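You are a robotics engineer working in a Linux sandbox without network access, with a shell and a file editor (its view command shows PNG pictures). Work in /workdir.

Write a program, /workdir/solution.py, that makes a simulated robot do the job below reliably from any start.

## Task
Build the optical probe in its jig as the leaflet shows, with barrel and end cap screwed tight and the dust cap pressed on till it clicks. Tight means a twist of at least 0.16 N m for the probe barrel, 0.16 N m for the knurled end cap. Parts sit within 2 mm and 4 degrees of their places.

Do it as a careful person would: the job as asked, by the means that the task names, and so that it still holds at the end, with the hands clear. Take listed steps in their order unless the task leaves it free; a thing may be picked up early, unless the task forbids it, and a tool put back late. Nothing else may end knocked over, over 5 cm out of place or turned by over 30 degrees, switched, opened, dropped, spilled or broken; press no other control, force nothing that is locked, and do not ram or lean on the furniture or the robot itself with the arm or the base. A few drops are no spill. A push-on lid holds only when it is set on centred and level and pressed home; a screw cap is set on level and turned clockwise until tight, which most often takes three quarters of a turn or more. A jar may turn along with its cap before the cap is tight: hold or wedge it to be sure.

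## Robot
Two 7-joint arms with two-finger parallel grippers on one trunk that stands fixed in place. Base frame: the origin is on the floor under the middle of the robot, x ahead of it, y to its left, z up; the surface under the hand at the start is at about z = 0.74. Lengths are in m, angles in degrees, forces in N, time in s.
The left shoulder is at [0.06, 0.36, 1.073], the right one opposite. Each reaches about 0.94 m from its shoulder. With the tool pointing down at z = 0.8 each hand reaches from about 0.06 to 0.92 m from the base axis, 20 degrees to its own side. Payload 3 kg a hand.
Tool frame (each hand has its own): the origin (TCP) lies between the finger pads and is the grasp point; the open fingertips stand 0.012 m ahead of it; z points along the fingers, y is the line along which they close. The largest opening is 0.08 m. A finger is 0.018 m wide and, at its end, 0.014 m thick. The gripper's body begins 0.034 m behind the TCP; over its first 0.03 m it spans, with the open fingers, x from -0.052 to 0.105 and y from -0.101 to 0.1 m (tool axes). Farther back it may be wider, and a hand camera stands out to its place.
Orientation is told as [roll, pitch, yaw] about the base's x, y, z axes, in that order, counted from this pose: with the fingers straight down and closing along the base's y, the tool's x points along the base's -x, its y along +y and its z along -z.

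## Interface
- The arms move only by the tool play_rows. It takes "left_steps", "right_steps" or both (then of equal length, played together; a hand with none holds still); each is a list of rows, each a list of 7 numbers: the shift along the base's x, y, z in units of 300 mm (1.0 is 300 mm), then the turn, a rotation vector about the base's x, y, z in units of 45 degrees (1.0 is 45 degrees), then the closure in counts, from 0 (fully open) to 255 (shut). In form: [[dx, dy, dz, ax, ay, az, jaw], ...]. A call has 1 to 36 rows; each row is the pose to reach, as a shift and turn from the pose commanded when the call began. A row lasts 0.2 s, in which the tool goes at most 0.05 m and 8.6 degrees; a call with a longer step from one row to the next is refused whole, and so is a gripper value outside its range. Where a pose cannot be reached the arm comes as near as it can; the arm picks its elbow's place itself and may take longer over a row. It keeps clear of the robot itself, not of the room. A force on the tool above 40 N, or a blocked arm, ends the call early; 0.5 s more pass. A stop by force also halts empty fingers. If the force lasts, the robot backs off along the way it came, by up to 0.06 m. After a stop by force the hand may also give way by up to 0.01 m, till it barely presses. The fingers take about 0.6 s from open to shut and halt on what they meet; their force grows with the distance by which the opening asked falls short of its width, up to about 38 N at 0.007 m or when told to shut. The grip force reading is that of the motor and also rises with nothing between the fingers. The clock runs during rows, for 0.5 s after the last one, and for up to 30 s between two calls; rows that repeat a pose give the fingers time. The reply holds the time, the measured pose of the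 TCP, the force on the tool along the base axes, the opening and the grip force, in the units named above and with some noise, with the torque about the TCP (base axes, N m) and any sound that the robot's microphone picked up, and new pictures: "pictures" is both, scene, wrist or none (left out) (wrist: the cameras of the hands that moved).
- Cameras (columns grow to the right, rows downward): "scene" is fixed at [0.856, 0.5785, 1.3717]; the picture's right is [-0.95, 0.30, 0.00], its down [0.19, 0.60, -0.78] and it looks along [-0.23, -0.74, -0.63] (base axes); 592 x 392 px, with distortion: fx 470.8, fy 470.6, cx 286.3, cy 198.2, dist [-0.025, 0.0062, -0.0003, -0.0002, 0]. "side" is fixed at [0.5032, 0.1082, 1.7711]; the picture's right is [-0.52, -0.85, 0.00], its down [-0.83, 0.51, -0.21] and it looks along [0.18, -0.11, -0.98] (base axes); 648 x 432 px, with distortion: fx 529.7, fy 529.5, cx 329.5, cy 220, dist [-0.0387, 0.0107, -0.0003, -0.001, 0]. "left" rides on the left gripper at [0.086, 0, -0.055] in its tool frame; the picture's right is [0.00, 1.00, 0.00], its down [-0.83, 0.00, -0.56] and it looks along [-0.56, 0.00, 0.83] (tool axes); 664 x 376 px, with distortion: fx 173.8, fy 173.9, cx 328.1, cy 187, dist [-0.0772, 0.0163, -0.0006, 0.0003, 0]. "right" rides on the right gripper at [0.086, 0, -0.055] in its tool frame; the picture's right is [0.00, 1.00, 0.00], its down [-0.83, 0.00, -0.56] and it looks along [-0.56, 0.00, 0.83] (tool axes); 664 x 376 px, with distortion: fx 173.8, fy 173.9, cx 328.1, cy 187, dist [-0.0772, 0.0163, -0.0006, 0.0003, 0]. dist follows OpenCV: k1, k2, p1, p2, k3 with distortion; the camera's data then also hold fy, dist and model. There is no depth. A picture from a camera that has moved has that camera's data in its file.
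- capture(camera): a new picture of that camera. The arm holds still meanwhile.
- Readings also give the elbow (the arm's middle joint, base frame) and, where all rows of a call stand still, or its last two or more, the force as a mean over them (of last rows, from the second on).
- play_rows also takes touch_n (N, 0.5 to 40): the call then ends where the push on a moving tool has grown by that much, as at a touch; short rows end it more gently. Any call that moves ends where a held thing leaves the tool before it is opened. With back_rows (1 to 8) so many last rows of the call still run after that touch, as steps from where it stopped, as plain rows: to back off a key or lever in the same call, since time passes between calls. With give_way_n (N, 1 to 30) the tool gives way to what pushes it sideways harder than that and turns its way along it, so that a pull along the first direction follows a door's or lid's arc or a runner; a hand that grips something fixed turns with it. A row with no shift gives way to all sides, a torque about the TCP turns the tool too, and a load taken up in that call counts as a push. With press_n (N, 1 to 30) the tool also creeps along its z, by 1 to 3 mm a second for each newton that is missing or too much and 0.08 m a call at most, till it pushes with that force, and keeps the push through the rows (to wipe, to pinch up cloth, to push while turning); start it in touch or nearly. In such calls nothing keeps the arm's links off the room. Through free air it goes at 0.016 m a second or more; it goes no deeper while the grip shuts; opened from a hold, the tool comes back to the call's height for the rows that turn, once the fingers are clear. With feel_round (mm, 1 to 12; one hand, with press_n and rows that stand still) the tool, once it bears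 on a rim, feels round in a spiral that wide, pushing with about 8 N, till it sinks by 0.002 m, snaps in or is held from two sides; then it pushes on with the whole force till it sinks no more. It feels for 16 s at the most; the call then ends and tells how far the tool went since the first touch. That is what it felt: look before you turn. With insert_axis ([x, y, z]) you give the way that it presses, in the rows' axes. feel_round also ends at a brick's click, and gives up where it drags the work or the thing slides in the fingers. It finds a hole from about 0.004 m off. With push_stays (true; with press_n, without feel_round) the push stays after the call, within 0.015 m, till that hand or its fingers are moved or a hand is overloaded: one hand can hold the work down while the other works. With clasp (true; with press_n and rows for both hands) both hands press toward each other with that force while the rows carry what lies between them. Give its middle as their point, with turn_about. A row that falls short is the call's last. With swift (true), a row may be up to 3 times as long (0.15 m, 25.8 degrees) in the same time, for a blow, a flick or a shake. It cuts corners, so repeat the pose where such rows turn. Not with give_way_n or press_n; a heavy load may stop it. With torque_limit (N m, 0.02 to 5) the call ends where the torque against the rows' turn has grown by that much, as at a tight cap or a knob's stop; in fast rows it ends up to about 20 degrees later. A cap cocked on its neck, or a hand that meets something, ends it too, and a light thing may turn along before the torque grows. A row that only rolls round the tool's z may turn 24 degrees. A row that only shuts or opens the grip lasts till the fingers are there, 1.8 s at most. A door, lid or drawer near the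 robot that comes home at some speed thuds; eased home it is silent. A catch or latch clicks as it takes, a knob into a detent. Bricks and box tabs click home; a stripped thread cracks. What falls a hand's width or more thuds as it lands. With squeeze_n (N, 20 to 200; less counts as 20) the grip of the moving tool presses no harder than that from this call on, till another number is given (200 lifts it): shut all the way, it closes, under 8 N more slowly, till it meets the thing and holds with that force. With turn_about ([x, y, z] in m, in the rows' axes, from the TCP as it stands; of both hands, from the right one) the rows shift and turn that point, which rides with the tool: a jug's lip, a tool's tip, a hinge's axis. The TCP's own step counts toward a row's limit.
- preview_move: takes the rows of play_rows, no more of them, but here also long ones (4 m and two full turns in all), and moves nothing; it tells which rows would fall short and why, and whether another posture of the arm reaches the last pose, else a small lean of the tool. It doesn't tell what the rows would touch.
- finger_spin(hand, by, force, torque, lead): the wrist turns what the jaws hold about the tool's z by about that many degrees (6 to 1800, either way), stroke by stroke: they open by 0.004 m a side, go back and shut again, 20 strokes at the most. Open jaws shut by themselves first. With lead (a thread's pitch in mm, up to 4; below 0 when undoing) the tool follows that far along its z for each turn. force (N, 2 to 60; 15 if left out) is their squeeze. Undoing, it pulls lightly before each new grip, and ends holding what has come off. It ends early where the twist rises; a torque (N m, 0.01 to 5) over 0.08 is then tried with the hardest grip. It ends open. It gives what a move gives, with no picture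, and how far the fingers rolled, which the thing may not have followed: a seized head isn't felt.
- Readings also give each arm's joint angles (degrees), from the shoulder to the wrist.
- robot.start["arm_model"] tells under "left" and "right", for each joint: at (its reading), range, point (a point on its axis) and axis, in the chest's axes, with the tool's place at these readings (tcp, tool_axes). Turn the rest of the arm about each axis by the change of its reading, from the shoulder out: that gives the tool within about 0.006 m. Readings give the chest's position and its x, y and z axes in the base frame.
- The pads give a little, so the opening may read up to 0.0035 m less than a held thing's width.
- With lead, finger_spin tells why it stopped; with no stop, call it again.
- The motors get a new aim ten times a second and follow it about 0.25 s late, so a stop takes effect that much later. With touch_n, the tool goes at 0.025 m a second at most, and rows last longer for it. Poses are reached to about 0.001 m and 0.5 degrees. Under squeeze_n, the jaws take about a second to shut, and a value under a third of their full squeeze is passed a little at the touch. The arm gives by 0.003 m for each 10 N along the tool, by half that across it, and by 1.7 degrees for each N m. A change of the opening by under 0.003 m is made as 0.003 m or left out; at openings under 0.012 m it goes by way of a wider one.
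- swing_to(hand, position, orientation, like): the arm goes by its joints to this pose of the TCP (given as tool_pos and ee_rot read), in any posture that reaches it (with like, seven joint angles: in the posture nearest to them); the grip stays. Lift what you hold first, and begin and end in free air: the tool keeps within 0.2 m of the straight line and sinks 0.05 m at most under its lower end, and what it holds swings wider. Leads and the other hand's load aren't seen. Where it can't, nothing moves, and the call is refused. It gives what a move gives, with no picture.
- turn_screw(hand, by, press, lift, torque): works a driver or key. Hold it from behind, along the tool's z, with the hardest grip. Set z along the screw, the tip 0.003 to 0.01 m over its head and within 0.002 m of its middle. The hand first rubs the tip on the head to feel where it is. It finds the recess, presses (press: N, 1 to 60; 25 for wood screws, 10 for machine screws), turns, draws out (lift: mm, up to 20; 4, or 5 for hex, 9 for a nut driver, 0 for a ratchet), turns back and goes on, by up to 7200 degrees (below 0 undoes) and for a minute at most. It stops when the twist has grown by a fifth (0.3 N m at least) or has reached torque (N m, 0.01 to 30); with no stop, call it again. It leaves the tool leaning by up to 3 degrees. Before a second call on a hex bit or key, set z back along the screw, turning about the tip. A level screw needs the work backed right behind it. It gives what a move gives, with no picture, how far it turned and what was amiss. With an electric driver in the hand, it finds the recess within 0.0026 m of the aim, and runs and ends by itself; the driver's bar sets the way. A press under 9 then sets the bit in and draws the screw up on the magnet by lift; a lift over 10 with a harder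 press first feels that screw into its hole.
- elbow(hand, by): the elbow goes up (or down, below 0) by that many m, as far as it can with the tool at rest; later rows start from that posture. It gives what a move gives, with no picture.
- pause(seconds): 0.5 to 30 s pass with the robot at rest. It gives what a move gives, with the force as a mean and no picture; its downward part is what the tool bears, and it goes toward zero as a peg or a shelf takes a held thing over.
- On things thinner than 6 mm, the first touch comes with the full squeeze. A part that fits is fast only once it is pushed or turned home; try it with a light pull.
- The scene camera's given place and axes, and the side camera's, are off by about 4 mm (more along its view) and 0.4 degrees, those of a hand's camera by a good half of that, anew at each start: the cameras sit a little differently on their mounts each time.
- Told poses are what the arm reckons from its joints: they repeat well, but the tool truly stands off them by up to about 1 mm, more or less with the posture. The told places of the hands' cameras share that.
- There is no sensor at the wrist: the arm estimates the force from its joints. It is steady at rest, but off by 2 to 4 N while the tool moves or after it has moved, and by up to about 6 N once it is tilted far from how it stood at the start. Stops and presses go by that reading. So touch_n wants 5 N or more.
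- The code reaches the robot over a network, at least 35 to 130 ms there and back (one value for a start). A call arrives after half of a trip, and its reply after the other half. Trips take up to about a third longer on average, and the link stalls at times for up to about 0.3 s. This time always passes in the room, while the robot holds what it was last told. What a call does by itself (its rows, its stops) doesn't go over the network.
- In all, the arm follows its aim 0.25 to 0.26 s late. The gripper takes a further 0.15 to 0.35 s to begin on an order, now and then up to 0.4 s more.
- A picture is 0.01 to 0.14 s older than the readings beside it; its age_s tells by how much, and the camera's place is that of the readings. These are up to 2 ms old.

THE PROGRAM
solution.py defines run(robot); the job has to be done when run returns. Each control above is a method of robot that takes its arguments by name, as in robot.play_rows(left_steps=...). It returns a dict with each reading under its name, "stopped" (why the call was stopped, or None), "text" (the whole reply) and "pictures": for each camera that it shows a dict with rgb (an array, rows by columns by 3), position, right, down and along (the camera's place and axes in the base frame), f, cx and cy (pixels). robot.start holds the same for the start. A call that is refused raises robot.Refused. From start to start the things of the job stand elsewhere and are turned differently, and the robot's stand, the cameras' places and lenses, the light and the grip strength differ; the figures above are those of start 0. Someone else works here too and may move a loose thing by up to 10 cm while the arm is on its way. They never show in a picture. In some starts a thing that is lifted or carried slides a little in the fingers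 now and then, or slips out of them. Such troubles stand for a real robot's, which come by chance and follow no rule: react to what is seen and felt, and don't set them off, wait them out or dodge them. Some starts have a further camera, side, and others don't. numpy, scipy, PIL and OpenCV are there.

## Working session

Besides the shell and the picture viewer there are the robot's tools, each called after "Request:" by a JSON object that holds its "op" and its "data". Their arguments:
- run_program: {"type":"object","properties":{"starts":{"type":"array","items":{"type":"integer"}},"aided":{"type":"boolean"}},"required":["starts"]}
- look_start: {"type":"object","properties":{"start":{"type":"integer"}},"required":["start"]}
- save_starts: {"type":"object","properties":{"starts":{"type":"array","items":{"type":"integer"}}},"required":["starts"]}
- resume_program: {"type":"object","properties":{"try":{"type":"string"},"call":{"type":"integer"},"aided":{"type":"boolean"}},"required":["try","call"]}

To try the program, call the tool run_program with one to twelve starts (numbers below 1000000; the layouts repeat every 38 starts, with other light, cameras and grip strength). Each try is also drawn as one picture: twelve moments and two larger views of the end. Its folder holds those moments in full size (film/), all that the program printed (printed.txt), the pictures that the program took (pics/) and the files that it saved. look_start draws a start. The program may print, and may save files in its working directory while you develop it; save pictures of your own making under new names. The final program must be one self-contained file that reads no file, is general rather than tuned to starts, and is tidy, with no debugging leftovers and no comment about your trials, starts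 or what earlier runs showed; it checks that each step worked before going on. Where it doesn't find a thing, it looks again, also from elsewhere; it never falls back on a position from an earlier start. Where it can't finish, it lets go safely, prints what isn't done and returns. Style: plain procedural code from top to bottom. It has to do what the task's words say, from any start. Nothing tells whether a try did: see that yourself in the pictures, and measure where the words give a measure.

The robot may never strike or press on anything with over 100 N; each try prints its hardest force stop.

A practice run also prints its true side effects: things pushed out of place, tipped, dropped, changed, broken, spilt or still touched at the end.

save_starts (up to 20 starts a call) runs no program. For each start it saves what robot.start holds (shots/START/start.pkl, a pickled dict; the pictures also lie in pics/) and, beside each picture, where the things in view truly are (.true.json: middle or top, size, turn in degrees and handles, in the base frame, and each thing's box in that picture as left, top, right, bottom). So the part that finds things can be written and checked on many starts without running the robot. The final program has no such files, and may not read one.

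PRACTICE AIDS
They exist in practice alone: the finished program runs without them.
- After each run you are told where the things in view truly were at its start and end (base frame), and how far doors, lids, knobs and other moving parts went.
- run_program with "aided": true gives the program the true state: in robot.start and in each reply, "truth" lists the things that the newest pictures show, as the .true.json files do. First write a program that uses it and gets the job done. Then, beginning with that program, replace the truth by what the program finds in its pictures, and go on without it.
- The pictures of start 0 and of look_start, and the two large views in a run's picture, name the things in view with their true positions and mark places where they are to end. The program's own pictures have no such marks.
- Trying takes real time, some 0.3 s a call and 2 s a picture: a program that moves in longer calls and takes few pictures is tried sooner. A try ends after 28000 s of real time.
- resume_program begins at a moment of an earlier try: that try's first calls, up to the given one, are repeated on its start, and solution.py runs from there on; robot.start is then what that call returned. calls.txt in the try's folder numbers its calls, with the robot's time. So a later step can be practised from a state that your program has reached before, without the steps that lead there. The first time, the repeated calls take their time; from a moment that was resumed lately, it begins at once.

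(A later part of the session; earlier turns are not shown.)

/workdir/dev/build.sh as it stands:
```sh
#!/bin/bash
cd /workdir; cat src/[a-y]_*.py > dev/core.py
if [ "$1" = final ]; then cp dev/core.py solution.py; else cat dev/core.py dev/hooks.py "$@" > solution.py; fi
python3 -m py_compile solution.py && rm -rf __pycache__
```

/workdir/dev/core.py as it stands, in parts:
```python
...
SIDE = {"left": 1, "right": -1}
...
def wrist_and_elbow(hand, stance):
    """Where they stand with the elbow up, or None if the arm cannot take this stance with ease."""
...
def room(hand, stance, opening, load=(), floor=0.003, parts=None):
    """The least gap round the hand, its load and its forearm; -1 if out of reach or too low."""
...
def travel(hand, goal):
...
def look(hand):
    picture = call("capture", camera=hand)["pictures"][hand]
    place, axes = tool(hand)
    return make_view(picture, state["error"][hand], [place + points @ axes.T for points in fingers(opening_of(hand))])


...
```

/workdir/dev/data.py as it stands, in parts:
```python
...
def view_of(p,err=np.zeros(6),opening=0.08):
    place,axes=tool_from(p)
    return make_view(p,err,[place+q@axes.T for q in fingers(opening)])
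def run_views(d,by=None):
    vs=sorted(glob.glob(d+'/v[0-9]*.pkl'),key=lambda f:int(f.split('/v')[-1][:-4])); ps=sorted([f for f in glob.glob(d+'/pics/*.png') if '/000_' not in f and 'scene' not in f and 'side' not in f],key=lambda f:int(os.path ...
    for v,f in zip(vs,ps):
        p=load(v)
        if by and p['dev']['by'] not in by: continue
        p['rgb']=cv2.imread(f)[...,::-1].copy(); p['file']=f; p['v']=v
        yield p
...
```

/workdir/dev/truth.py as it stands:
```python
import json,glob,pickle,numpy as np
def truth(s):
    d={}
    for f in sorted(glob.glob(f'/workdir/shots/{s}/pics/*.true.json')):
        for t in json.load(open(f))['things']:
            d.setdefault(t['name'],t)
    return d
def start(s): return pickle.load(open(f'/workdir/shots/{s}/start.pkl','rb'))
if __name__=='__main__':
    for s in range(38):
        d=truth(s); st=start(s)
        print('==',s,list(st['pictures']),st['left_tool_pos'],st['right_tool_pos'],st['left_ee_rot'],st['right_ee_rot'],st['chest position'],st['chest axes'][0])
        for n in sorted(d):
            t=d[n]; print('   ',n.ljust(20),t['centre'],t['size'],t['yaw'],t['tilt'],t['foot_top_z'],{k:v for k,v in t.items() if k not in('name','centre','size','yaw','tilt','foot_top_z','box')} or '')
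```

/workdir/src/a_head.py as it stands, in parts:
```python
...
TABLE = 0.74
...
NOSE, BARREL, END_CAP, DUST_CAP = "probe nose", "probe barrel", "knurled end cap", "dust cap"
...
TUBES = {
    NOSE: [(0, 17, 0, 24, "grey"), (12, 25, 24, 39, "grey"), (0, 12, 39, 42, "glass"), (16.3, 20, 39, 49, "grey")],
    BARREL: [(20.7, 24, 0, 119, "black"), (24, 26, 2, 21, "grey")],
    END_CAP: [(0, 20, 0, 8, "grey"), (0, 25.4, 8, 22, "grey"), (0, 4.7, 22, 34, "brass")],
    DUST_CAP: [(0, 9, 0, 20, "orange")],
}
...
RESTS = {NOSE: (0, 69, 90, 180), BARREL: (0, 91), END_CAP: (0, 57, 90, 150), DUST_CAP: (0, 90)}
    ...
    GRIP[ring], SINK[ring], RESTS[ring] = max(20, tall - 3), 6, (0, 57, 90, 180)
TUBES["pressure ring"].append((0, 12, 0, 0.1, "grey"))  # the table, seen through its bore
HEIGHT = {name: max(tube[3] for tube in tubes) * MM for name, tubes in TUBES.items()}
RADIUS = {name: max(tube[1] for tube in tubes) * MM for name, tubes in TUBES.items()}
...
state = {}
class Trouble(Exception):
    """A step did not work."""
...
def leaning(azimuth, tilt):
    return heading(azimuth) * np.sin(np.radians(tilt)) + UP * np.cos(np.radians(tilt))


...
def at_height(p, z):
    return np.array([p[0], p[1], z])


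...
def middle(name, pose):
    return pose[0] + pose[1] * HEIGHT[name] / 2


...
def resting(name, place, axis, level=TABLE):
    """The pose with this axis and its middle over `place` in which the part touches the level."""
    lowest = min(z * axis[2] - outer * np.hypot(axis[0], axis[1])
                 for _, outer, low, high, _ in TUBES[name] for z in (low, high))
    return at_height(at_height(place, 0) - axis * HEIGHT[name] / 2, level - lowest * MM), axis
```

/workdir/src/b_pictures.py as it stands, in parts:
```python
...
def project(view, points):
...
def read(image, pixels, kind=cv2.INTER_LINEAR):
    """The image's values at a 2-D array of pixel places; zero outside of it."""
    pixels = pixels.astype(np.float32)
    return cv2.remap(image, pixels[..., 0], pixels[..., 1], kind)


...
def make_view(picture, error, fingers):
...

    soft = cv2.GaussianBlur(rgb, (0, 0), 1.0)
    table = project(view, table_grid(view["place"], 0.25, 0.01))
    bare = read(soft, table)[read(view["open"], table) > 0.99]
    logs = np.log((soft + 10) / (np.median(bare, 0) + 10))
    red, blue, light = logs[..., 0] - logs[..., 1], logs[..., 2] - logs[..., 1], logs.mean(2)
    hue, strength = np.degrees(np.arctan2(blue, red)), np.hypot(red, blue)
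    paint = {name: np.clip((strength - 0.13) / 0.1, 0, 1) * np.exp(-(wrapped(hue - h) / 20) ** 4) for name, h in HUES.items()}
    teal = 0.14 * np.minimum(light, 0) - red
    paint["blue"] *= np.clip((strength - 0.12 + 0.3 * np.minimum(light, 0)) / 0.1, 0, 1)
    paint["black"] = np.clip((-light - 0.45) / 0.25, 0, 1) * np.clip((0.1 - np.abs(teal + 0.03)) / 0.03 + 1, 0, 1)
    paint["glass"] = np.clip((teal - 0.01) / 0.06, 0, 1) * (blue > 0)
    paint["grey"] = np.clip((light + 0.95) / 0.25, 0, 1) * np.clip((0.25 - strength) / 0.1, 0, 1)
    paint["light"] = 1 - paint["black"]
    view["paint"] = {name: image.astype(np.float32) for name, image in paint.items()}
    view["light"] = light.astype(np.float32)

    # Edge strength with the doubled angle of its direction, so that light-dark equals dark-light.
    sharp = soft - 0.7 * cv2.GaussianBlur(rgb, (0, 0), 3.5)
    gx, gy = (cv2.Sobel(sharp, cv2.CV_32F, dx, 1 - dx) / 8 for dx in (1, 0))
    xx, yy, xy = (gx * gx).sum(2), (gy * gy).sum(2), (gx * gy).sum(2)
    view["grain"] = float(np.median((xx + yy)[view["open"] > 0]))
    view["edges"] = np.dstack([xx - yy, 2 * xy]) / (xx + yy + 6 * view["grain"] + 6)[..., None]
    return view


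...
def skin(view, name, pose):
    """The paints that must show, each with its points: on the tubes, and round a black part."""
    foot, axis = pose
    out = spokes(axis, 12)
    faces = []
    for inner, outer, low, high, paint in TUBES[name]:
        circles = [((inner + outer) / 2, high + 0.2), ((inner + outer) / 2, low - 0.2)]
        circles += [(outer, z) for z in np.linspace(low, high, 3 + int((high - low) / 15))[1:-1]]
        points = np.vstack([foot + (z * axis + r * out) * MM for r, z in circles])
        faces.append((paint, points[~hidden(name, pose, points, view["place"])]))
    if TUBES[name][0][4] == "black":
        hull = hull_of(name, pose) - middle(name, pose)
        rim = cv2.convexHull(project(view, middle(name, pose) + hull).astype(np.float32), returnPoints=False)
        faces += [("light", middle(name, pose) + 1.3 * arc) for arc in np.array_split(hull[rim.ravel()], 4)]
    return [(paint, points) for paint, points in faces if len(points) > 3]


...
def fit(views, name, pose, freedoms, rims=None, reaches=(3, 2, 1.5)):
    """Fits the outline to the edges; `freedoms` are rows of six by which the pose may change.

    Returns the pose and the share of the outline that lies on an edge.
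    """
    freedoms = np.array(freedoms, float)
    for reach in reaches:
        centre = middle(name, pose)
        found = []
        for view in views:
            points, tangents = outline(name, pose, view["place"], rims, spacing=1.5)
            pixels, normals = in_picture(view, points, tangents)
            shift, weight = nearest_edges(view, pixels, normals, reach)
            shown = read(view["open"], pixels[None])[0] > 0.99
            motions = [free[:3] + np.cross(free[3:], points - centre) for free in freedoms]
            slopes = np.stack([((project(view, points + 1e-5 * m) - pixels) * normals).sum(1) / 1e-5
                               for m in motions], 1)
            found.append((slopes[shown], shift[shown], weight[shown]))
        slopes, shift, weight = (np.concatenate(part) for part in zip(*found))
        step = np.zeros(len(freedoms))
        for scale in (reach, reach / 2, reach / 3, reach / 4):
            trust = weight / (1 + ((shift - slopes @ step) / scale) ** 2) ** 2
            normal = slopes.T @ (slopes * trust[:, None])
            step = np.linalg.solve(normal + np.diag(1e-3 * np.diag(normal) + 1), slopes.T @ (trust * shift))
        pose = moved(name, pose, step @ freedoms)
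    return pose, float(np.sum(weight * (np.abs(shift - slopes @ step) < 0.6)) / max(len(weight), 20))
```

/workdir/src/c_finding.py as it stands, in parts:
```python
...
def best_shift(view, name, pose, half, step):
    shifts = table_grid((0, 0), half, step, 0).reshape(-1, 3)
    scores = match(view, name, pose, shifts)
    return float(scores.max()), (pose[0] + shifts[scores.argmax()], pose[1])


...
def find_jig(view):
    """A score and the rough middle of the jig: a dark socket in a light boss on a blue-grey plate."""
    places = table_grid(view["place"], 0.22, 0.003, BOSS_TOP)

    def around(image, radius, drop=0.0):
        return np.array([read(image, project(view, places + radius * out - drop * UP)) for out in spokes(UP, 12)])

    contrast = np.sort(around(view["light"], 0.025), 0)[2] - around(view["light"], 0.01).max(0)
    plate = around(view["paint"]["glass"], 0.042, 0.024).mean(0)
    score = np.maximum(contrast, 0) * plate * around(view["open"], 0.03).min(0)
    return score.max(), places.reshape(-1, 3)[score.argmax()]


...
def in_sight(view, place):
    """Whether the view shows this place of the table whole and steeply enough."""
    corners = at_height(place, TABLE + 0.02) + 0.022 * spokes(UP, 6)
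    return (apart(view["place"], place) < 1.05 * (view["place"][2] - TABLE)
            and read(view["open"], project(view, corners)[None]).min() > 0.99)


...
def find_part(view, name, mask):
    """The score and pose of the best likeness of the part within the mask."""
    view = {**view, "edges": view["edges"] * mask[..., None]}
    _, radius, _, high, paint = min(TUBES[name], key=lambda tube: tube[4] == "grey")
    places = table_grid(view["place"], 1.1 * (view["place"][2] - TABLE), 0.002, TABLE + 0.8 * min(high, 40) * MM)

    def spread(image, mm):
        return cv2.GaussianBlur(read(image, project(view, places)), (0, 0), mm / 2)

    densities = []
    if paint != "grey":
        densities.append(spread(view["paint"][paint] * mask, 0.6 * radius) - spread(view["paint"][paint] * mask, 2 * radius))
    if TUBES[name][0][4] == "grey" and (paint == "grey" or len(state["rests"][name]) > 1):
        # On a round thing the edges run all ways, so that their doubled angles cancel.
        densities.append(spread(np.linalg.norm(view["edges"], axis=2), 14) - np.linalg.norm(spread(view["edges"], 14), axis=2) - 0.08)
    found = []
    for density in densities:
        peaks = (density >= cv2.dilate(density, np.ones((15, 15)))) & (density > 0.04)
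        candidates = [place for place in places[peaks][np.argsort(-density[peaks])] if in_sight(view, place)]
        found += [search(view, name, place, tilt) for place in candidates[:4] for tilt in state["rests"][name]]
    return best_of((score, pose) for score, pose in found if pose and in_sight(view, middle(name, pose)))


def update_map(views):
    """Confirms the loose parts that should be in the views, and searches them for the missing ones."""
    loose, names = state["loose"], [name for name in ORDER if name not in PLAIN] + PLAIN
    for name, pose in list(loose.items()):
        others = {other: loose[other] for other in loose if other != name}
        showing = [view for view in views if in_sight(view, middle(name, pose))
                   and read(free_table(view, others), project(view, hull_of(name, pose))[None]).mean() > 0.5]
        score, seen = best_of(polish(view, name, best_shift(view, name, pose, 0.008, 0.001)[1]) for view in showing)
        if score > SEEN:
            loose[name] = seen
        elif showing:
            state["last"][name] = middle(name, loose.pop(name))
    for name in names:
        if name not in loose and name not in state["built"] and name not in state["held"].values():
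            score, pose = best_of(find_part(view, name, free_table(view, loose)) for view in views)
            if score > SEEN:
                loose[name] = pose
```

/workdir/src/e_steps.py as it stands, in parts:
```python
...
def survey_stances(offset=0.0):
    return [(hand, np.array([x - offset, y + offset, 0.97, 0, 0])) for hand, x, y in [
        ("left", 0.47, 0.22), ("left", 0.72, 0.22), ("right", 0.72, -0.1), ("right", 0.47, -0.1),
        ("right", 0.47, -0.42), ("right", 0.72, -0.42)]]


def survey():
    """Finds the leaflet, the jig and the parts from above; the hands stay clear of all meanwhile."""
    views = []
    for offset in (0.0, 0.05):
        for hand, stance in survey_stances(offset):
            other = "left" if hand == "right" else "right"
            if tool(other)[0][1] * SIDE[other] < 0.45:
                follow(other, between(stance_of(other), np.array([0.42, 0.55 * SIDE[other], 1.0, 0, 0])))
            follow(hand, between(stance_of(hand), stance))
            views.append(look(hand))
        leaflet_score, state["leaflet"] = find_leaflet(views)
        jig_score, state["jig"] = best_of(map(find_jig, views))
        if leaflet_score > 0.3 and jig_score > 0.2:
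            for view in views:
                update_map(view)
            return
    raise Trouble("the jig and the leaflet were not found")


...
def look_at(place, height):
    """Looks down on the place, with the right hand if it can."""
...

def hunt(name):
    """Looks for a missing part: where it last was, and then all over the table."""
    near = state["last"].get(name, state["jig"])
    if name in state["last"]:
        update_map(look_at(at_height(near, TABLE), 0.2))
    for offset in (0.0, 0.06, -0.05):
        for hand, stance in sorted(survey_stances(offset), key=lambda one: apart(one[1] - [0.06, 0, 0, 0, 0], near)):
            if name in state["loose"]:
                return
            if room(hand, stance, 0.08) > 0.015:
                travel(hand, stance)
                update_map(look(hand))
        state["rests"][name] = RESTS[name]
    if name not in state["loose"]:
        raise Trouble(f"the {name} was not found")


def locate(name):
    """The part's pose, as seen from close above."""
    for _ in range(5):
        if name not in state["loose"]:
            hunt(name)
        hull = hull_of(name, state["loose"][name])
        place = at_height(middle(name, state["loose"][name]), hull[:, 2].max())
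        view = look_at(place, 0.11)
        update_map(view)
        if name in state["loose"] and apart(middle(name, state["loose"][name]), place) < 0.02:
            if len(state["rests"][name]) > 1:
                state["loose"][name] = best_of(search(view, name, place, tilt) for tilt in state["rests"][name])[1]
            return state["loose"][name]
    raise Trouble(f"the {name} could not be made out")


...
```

View /workdir/view/a.png

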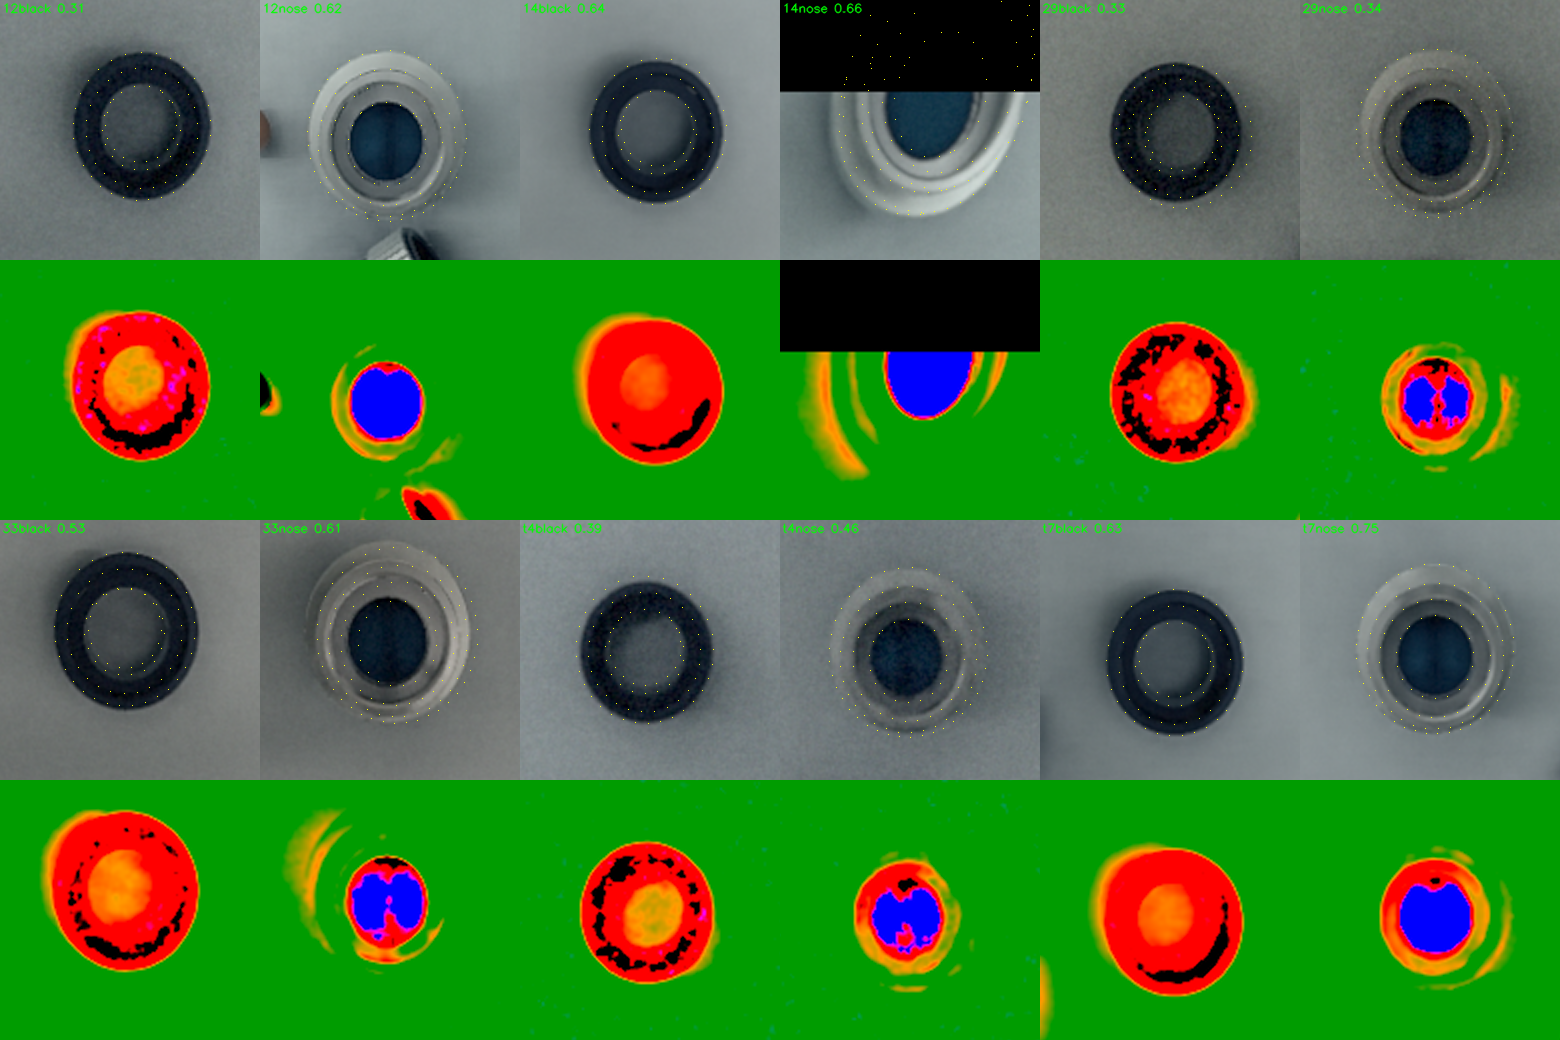

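```bash
cd /workdir && python3 - <<'EOF'
s=open('src/b_pictures.py').read()
a=s.index('    teal = 0.14'); b=s.index('    view["paint"] =')
s=s[:a]+'''    paint["blue"] *= np.clip((strength - 0.12 + 0.3 * np.minimum(light, 0)) / 0.1, 0, 1)
    paint["teal"] = np.clip((0.14 * np.minimum(light, 0) - red - 0.01) / 0.06, 0, 1) * (blue > 0)
    paint["black"] = np.clip((-light - 0.45) / 0.25, 0, 1) * np.clip((0.55 - strength) / 0.15, 0, 1) * (1 - paint["teal"] / 2)
    paint["grey"] = np.clip((light + 0.95) / 0.25, 0, 1) * np.clip((0.25 - strength) / 0.1, 0, 1)
    paint["glass"] = np.maximum(paint["teal"], 0.45 * paint["black"])
    paint["not black"], paint["not teal"] = 1 - paint["black"], 1 - paint["teal"]
'''+s[b:]
s=s.replace('("light", middle','("not black", middle')
open('src/b_pictures.py','w').write(s)
s=open('src/a_head.py').read()
s=s.replace('''TUBES["pressure ring"].append((0, 12, 0, 0.1, "grey"))  # the table, seen through its bore
''','''# What shows through their open bores tells these two from the nose with its window.
TUBES["pressure ring"].append((0, 12, 0, 0.1, "grey"))
TUBES["black baffle ring"].append((0, 12, 0, 0.1, "not teal"))
''')
open('src/a_head.py','w').write(s)
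s=open('src/c_finding.py').read()
s=s.replace('around(view["paint"]["glass"]','around(view["paint"]["teal"]')
s=s.replace("if in_sight(view, place)]","if read(mask, project(view, place)[None, None]) > 0]")
open('src/c_finding.py','w').write(s)
EOF
dev/build.sh; cat > dev/t12.py <<'EOF'
from data import *
p=start(3)['pictures']['right']; t=truth(3)[BARREL]; v=view_of(p)
for flip in (0,180):
    pose=resting(BARREL,t['centre'],leaning(t['yaw']+flip,91))
    sc,pose=best_shift(v,BARREL,pose,0.025,0.001); print(sc,middle(BARREL,pose),t['centre'],[(a,read(v['paint'][a],project(v,b)[None]).mean()) for a,b in skin(v,BARREL,pose)])
EOF
python3 dev/t12.py;  time OMP_NUM_THREADS=1 OPENBLAS_NUM_THREADS=1 python3 dev/t8.py
```

```text
0.7071402050294986 [0.769 0.025 0.765] [0.776, 0.021, 0.765] [('black', np.float32(0.74226195)), ('grey', np.float32(1.0)), ('not black', np.float32(1.0)), ('not black', np.float32(1.0)), ('not black', np.float32(1.0)), ('not black', np.float32(1.0))]
0.6943732811827658 [0.787 0.009 0.765] [0.776, 0.021, 0.765] [('black', np.float32(0.730991)), ('grey', np.float32(0.9829696)), ('not black', np.float32(1.0)), ('not black', np.float32(1.0)), ('not black', np.float32(1.0)), ('not black', np.float32(0.991526))]
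probe nose 63 score [0.27 0.41 0.52 0.55] low [('s11r', 0.27), ('s20r', 0.43), ('s23l', 0.41), ('s28l', 0.29), ('s29r', 0.41)] missed [] false [(0.33, 's33r', 411), (0.3, '14red', 438)] 
blue lens cell 61 score [0.49 0.55 0.63 0.71] low [] missed [] false [] 
spacer tube 64 score [0.45 0.64 0.74 0.77] low [] missed [] false [] 
red aperture stop 58 score [0.47 0.6  0.79 0.83] low [] missed [] false [] 
green lens cell 68 score [0.48 0.66 0.69 0.72] low [] missed ['s27r'] false [] 
black baffle ring 50 score [0.47 0.53 0.68 0.79] low [] missed ['s33r', 's34l'] false [(0.54, 't7sur0', 374)] 
purple filter cell 67 score [0.59 0.69 0.73 0.77] low [] missed ['33dust'] false [] 
pressure ring 57 score [0.46 0.55 0.68 0.75] low [] missed ['s24r', 's36r', '14sur3'] false [(0.51, 's34l', 383), (0.36, 's16l', 549), (0.34, 's33l', 202), (0.33, 't7sur2', 444), (0.33, 's14l', 224), (0.33, '12sur5', 280)] 
probe barrel 53 score [0.38 0.47 0.63 0.7 ] low [('29dust', 0.38), ('29pressure', 0.39)] missed ['s3r', 's36r'] false [(0.68, 's3r', 17), (0.32, 's30r', 814)] [-178, 3, 8, -88, 6, 7, 6]
knurled end cap 56 score [0.36 0.47 0.55 0.63] low [('s17r', 0.36), ('s21r', 0.45), ('12sur5', 0.45)] missed ['s34l'] false [] 
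dust cap 61 score [0.31 0.7  0.75 0.82] low [('12sur1', 0.31)] missed [] false [] 
real	4m31.121s
user	8m45.658s
sys	0m2.328s
```

```bash
cd /workdir && python3 - <<'EOF'
s=open('src/b_pictures.py').read()
s=s.replace('''    view["paint"] = {name: image.astype(np.float32) for name, image in paint.items()}
    view["light"] = light.astype(np.float32)
''','''    view["paint"], view["light"] = paint, light
''')
s=s.replace('''6 * view["grain"] + 6)[..., None]
''','''6 * view["grain"] + 6)[..., None]
    paint["ribs"] = paint["grey"] * np.clip(cv2.GaussianBlur(np.linalg.norm(view["edges"], axis=2), (0, 0), 2) / 0.2 - 1, 0, 1)
''')
open('src/b_pictures.py','w').write(s)
s=open('src/a_head.py').read()
s=s.replace('(24, 26, 2, 21, "grey")','(24, 26, 2, 21, "ribs")')
open('src/a_head.py','w').write(s)
s=open('src/e_steps.py').read()
s=s.replace('''            for view in views:
                update_map(view)
''','''            update_map(views)
''')
a=s.index('def hunt'); b=s.index('def locate')
s=s[:a]+'''def hunt(name):
    """Looks for a missing part: where it last was, and then all over the table."""
    if name in state["last"]:
        update_map([look_at(at_height(state["last"].pop(name), TABLE), 0.2)])
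    for offset in (0.0, 0.06, -0.05):
        if name in state["loose"]:
            return
        views = []
        for hand, stance in survey_stances(offset)[::-1]:
            if room(hand, stance, 0.08) > 0.015:
                travel(hand, stance)
                views.append(look(hand))
        update_map(views)
        if name not in state["loose"]:
            state["rests"][name] = RESTS[name]
            update_map(views)
    if name not in state["loose"]:
        raise Trouble(f"the {name} was not found")


'''+s[b:]
s=s.replace("        update_map(view)\n","        update_map([view])\n")
s=s.replace('''            if len(state["rests"][name]) > 1:''','''            if state["rests"][name] != (0,):''')
open('src/e_steps.py','w').write(s)
EOF
dev/build.sh; python3 dev/t12.py; cat > dev/t13.py <<'EOF'
from data import *
ps=list(run_views('runs/014_start54')); p=ps[-1]; state.update(p['dev']['state'])
for p in ps[-5:]: print(p['dev']['hand'],p['dev']['tool'][0])
for h,s in survey_stances(0)+survey_stances(0.06)+survey_stances(-0.05)+[(h,np.array([0.42,0.55*SIDE[h],z,0,0])) for h in SIDE for z in (1.0,1.1)]: print(h,s,room(h,s,0.08),wrist_and_elbow(h,s))
EOF
python3 dev/t13.py
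```

```text
0.7071402050294986 [0.769 0.025 0.765] [0.776, 0.021, 0.765] [('black', np.float32(0.74226195)), ('ribs', np.float32(1.0)), ('not black', np.float32(1.0)), ('not black', np.float32(1.0)), ('not black', np.float32(1.0)), ('not black', np.float32(1.0))]
0.6943732811827658 [0.787 0.009 0.765] [0.776, 0.021, 0.765] [('black', np.float32(0.730991)), ('ribs', np.float32(0.83282596)), ('not black', np.float32(1.0)), ('not black', np.float32(1.0)), ('not black', np.float32(1.0)), ('not black', np.float32(0.991526))]
right [0.734 0.04  0.845]
right [0.734 0.04  0.886]
left [0.72 0.22 0.97]
right [ 0.719 -0.1    0.97 ]
left [0.47 0.22 0.97]
left [0.47 0.22 0.97 0.   0.  ] 0.1689530476323646 (array([0.387, 0.248, 1.177]), array([0.08 , 0.353, 1.399]))
left [0.72 0.22 0.97 0.   0.  ] 0.15190613221674656 (array([0.634, 0.238, 1.177]), array([0.274, 0.315, 1.316]))
right [ 0.72 -0.1   0.97  0.    0.  ] 0.15843506405845958 (array([ 0.638, -0.132,  1.177]), array([ 0.288, -0.27 ,  1.29 ]))
right [ 0.47 -0.1   0.97  0.    0.  ] 0.2106912835788618 (array([ 0.396, -0.147,  1.177]), array([ 0.118, -0.323,  1.393]))
right [ 0.47 -0.42  0.97  0.    0.  ] 0.24889064132144081 (array([ 0.383, -0.407,  1.177]), array([ 0.063, -0.36 ,  1.4  ]))
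right [ 0.72 -0.42  0.97  0.    0.  ] 0.16568943277147408 (array([ 0.632, -0.412,  1.177]), array([ 0.269, -0.379,  1.324]))
left [0.41 0.28 0.97 0.   0.  ] 0.16570401583612537 (array([0.324, 0.3  , 1.177]), array([0.006, 0.372, 1.395]))
left [0.66 0.28 0.97 0.   0.  ] 0.20553786049129186 (array([0.573, 0.292, 1.177]), array([0.225, 0.338, 1.354]))
right [ 0.66 -0.04  0.97  0.    0.  ] 0.18223426013882807 (array([ 0.582, -0.081,  1.177]), array([ 0.257, -0.255,  1.312]))
right [ 0.41 -0.04  0.97  0.    0.  ] 0.24253075448988892 (array([ 0.345, -0.099,  1.177]), array([ 0.104, -0.32 ,  1.395]))
right [ 0.41 -0.36  0.97  0.    0.  ] 0.2814270887295697 (array([ 0.322, -0.36 ,  1.177]), array([-0.006, -0.36 ,  1.393]))
right [ 0.66 -0.36  0.97  0.    0.  ] 0.18585248774766208 (array([ 0.572, -0.36 ,  1.177]), array([ 0.223, -0.36 ,  1.357]))
left [0.52 0.17 0.97 0.   0.  ] 0.16737894205752224 (array([0.439, 0.204, 1.177]), array([0.134, 0.33 , 1.39 ]))
left [0.77 0.17 0.97 0.   0.  ] 0.10957183618492825 (array([0.685, 0.193, 1.177]), array([0.315, 0.292, 1.266]))
right [ 0.77 -0.15  0.97  0.    0.  ] 0.11628212724446663 (array([ 0.686, -0.175,  1.177]), array([ 0.317, -0.284,  1.26 ]))
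right [ 0.52 -0.15  0.97  0.    0.  ] 0.1887994000279692 (array([ 0.44 , -0.187,  1.177]), array([ 0.139, -0.324,  1.388]))
right [ 0.52 -0.47  0.97  0.    0.  ] 0.2283726803185802 (array([ 0.434, -0.45 ,  1.177]), array([ 0.116, -0.373,  1.395]))
right [ 0.77 -0.47  0.97  0.    0.  ] 0.12353649595748109 (array([ 0.683, -0.457,  1.177]), array([ 0.309, -0.399,  1.282]))
left [0.42 0.55 1.   0.   0.  ] 0.3255454117977091 (array([0.342, 0.509, 1.207]), array([0.039, 0.349, 1.399]))
left [0.42 0.55 1.1  0.   0.  ] 0.3970912364106358 (array([0.342, 0.509, 1.307]), array([0.003, 0.33 , 1.394]))
right [ 0.42 -0.55  1.    0.    0.  ] 0.3298740360686265 (array([ 0.342, -0.509,  1.207]), array([ 0.039, -0.349,  1.399]))
right [ 0.42 -0.55  1.1   0.    0.  ] 0.4059764521153974 (array([ 0.342, -0.509,  1.307]), array([ 0.003, -0.33 ,  1.394]))
```

```bash
cd /workdir && ls -la . src dev runs | head -120 && wc -l src/*.py && cat src/a_head.py
```

```text
.:
total 92
drwxr-xr-x  9 agent agent  4096 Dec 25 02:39 .
drwxr-xr-x 22 root  root   4096 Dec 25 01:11 ..
drwxr-xr-x  2 agent agent  4096 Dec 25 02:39 dev
drwxr-xr-x  2 agent agent  4096 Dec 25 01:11 pics
drwxr-xr-x 19 agent agent  4096 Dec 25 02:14 runs
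drwxr-xr-x 40 agent agent  4096 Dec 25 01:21 shots
-rw-r--r--  1 agent agent 55524 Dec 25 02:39 solution.py
drwxr-xr-x  2 agent agent  4096 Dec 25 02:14 src
drwxr-xr-x  3 agent agent  4096 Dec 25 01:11 start0
drwxr-xr-x  2 agent agent  4096 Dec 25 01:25 view

dev:
total 512
drwxr-xr-x 2 agent agent   4096 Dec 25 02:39 .
drwxr-xr-x 9 agent agent   4096 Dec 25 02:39 ..
-rwxr-xr-x 1 agent agent    225 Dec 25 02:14 build.sh
-rw-r--r-- 1 agent agent   1123 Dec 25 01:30 cam.py
-rw-r--r-- 1 agent agent 344006 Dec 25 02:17 colours.pkl
-rw-r--r-- 1 agent agent  51638 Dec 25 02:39 core.py
-rw-r--r-- 1 agent agent   2806 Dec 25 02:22 data.py
-rw-r--r-- 1 agent agent   3595 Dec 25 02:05 exp1.py
-rw-r--r-- 1 agent agent    538 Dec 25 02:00 exp2.py
-rw-r--r-- 1 agent agent   3886 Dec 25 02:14 hooks.py
-rw-r--r-- 1 agent agent   1946 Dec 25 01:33 jigs.pkl
-rw-r--r-- 1 agent agent   1648 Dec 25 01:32 jigs.py
-rw-r--r-- 1 agent agent    717 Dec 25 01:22 leaf.py
-rw-r--r-- 1 agent agent   2250 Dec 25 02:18 leafs.pkl
-rw-r--r-- 1 agent agent    349 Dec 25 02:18 leafs.py
-rw-r--r-- 1 agent agent   1374 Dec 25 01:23 lib0.py
-rw-r--r-- 1 agent agent   1921 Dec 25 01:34 lib1.py
-rw-r--r-- 1 agent agent    696 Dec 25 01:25 mont.py
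-rw-r--r-- 1 agent agent    702 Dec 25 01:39 t1.py
-rw-r--r-- 1 agent agent    959 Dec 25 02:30 t10.py
-rw-r--r-- 1 agent agent    492 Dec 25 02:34 t11.py
-rw-r--r-- 1 agent agent    345 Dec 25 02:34 t12.py
-rw-r--r-- 1 agent agent    358 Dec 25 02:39 t13.py
-rw-r--r-- 1 agent agent   1290 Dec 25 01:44 t2.py
-rw-r--r-- 1 agent agent    645 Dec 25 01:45 t3.py
-rw-r--r-- 1 agent agent   1020 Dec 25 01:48 t4.py
-rw-r--r-- 1 agent agent    728 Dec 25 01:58 t5.py
-rw-r--r-- 1 agent agent    531 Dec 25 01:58 t6.py
-rw-r--r-- 1 agent agent   1561 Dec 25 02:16 t7.py
-rw-r--r-- 1 agent agent   1423 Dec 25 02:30 t8.py
-rw-r--r-- 1 agent agent    708 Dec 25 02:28 t9.py
-rw-r--r-- 1 agent agent    780 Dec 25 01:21 truth.py
-rw-r--r-- 1 agent agent   2775 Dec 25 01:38 vis1.py

runs:
total 76
drwxr-xr-x 19 agent agent 4096 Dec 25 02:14 .
drwxr-xr-x  9 agent agent 4096 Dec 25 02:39 ..
drwxr-xr-x  4 agent agent 4096 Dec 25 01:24 003_start2
drwxr-xr-x  4 agent agent 4096 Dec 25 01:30 004_start2
drwxr-xr-x  4 agent agent 4096 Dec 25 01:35 005_start2
drwxr-xr-x  4 agent agent 4096 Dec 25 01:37 006_start2
drwxr-xr-x  4 agent agent 4096 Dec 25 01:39 007_start40
drwxr-xr-x  4 agent agent 4096 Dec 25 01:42 008_start12
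drwxr-xr-x  4 agent agent 4096 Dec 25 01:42 008_start14
drwxr-xr-x  4 agent agent 4096 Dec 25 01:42 008_start29
drwxr-xr-x  4 agent agent 4096 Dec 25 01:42 008_start33
drwxr-xr-x  4 agent agent 4096 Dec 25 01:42 008_start4
drwxr-xr-x  4 agent agent 4096 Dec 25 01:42 008_start7
drwxr-xr-x  4 agent agent 4096 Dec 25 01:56 009_start16
drwxr-xr-x  4 agent agent 4096 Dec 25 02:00 010_start54
drwxr-xr-x  4 agent agent 4096 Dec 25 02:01 011_start54
drwxr-xr-x  4 agent agent 4096 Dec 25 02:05 012_start54
drwxr-xr-x  4 agent agent 4096 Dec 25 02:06 013_start54
drwxr-xr-x  4 agent agent 4096 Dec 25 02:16 014_start54

src:
total 68
drwxr-xr-x 2 agent agent  4096 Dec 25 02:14 .
drwxr-xr-x 9 agent agent  4096 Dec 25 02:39 ..
-rw-r--r-- 1 agent agent  5617 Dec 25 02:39 a_head.py
-rw-r--r-- 1 agent agent 10785 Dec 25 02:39 b_pictures.py
-rw-r--r-- 1 agent agent 11743 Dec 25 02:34 c_finding.py
-rw-r--r-- 1 agent agent  8257 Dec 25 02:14 d_arms.py
-rw-r--r-- 1 agent agent 11810 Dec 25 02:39 e_steps.py
-rw-r--r-- 1 agent agent  3426 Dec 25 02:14 f_build.py
  140 src/a_head.py
  195 src/b_pictures.py
  209 src/c_finding.py
  189 src/d_arms.py
  257 src/e_steps.py
   96 src/f_build.py
 1086 total
"""Builds the optical probe in its jig, in the order of the leaflet.

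The hand cameras find the things by matching the outlines of their known shapes. The right hand
assembles; a part that it cannot take from straight above is first stood on a free spot.

A pose of a part is (foot, axis): the middle of its lower end and the unit vector to its top.
A stance of a hand is (x, y, z, yaw, tilt); a positive tilt lifts the camera's side.
"""
import cv2
import numpy as np
from scipy.optimize import least_squares
from scipy.spatial.transform import Rotation

MM = 0.001
UP = np.array([0.0, 0.0, 1.0])
TABLE = 0.74
PLATE = np.array([45, 60, 12]) * MM
BOSS, BOSS_TOP, SOCKET = 31.5 * MM, TABLE + 36 * MM, 32.2 * MM
HEX = 31.5 * MM
LEAFLET_LEAN = np.radians(30)

NOSE, BARREL, END_CAP, DUST_CAP = "probe nose", "probe barrel", "knurled end cap", "dust cap"
RINGS = {"blue lens cell": (22, "blue"), "spacer tube": (26, "brass"), "red aperture stop": (18, "red"),
         "green lens cell": (21, "green"), "black baffle ring": (18, "black"),
         "purple filter cell": (19, "purple"), "pressure ring": (18, "grey")}
ORDER = [NOSE, *RINGS, BARREL, END_CAP, DUST_CAP]

# Shapes in mm: tubes (inner radius, outer radius, from, to, paint) and the circles
# (radius, height) that show as edges.
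TUBES = {
    NOSE: [(0, 17, 0, 24, "grey"), (12, 25, 24, 39, "grey"), (0, 12, 39, 42, "glass"), (16.3, 20, 39, 49, "grey")],
    BARREL: [(20.7, 24, 0, 119, "black"), (24, 26, 2, 21, "ribs")],
    END_CAP: [(0, 20, 0, 8, "grey"), (0, 25.4, 8, 22, "grey"), (0, 4.7, 22, 34, "brass")],
    DUST_CAP: [(0, 9, 0, 20, "orange")],
}
RIMS = {
    NOSE: [(20, 49), (16.3, 49), (12, 42.5), (25, 39), (25, 24), (20, 39), (17, 0)],
    BARREL: [(24, 119), (20.7, 119), (26, 21), (26, 2), (24, 0), (20.7, 0)],
    END_CAP: [(25.4, 22), (4.7, 34), (25.4, 8), (4.7, 22), (20, 0)],
    DUST_CAP: [(9, 20), (9, 0)],
}
# Where the TCP grips above the foot and how far the part sinks into the one before (mm), and
# the tilts at which it can come to rest when it has fallen.
GRIP = {NOSE: 39, BARREL: 106, END_CAP: 20, DUST_CAP: 16}
SINK = {NOSE: 24, BARREL: 110, END_CAP: 8, DUST_CAP: 12}
RESTS = {NOSE: (0, 69, 90, 180), BARREL: (0, 91), END_CAP: (0, 57, 90, 150), DUST_CAP: (0, 90)}
for ring, (tall, tone) in RINGS.items():
    TUBES[ring] = [(12, 15.85, 0, 6, tone), (12, 20, 6, tall - 6, tone), (16.3, 20, tall - 6, tall, tone)]
    RIMS[ring] = [(20, tall), (16.3, tall), (12, tall - 6), (20, 6), (15.85, 0), (12, 0)]
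    GRIP[ring], SINK[ring], RESTS[ring] = max(20, tall - 3), 6, (0, 57, 90, 180)
# What shows through their open bores tells these two from the nose with its window.
TUBES["pressure ring"].append((0, 12, 0, 0.1, "grey"))
TUBES["black baffle ring"].append((0, 12, 0, 0.1, "not teal"))
HEIGHT = {name: max(tube[3] for tube in tubes) * MM for name, tubes in TUBES.items()}
RADIUS = {name: max(tube[1] for tube in tubes) * MM for name, tubes in TUBES.items()}
WIDTH = {**{name: 2 * radius for name, radius in RADIUS.items()}, BARREL: 48 * MM}

# Hues in degrees, in the plane of log(red / green) and log(blue / green) against the table's colour.
HUES = {"blue": 132, "brass": -69, "red": 2, "green": -155, "purple": 57, "orange": -43}
# The plainer a part looks, the later it is searched for, when the others are ruled out.
PLAIN = [BARREL, "black baffle ring", NOSE, END_CAP, "pressure ring"]
SEEN = 0.45  # the least score at which a part counts as seen

state = {}


class Trouble(Exception):
    """A step did not work."""


def unit(v):
    return v / np.linalg.norm(v, axis=-1, keepdims=True)


def heading(angle):
    angle = np.radians(angle)
    return np.stack([np.cos(angle), np.sin(angle), 0 * angle], -1)


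def bearing(v):
    return float(np.degrees(np.arctan2(v[1], v[0])))


def wrapped(angle, period=360):
    return (angle + period / 2) % period - period / 2


def angle_between(a, b):
    return float(np.degrees(np.arccos(np.clip(a @ b, -1, 1))))


def leaning(azimuth, tilt):
    return heading(azimuth) * np.sin(np.radians(tilt)) + UP * np.cos(np.radians(tilt))


def apart(a, b):
    return float(np.hypot(a[0] - b[0], a[1] - b[1]))


def at_height(p, z):
    return np.array([p[0], p[1], z])


def spokes(axis, count):
    first = unit(np.cross(axis, [1.0, 0, 0] if abs(axis[2]) > 0.7 else UP))
    angles = (np.arange(count) + 0.5)[:, None] * 2 * np.pi / count
    return np.cos(angles) * first + np.sin(angles) * np.cross(axis, first)


def box(x, y, z, step=1000):
    """Points on the faces of a box whose spans are given in mm."""
    ticks = [np.linspace(low, high, 2 + int((high - low) / step)) for low, high in (x, y, z)]
    points = np.stack(np.meshgrid(*ticks), -1).reshape(-1, 3)
    return points[((points == points[0]) | (points == points[-1])).any(1)] * MM


def middle(name, pose):
    return pose[0] + pose[1] * HEIGHT[name] / 2


def top_of(name, pose):
    return pose[0] + pose[1] * HEIGHT[name]


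def upright(pose):
    return pose[1][2] > 0.99


def hull_of(name, pose):
    out = spokes(pose[1], 16)
    return np.vstack([pose[0] + (z * pose[1] + outer * out) * MM for _, outer, low, high, _ in TUBES[name]
                      for z in np.linspace(low, high, 2 + int((high - low) / 20))])


def resting(name, place, axis, level=TABLE):
    """The pose with this axis and its middle over `place` in which the part touches the level."""
    lowest = min(z * axis[2] - outer * np.hypot(axis[0], axis[1])
                 for _, outer, low, high, _ in TUBES[name] for z in (low, high))
    return at_height(at_height(place, 0) - axis * HEIGHT[name] / 2, level - lowest * MM), axis
```

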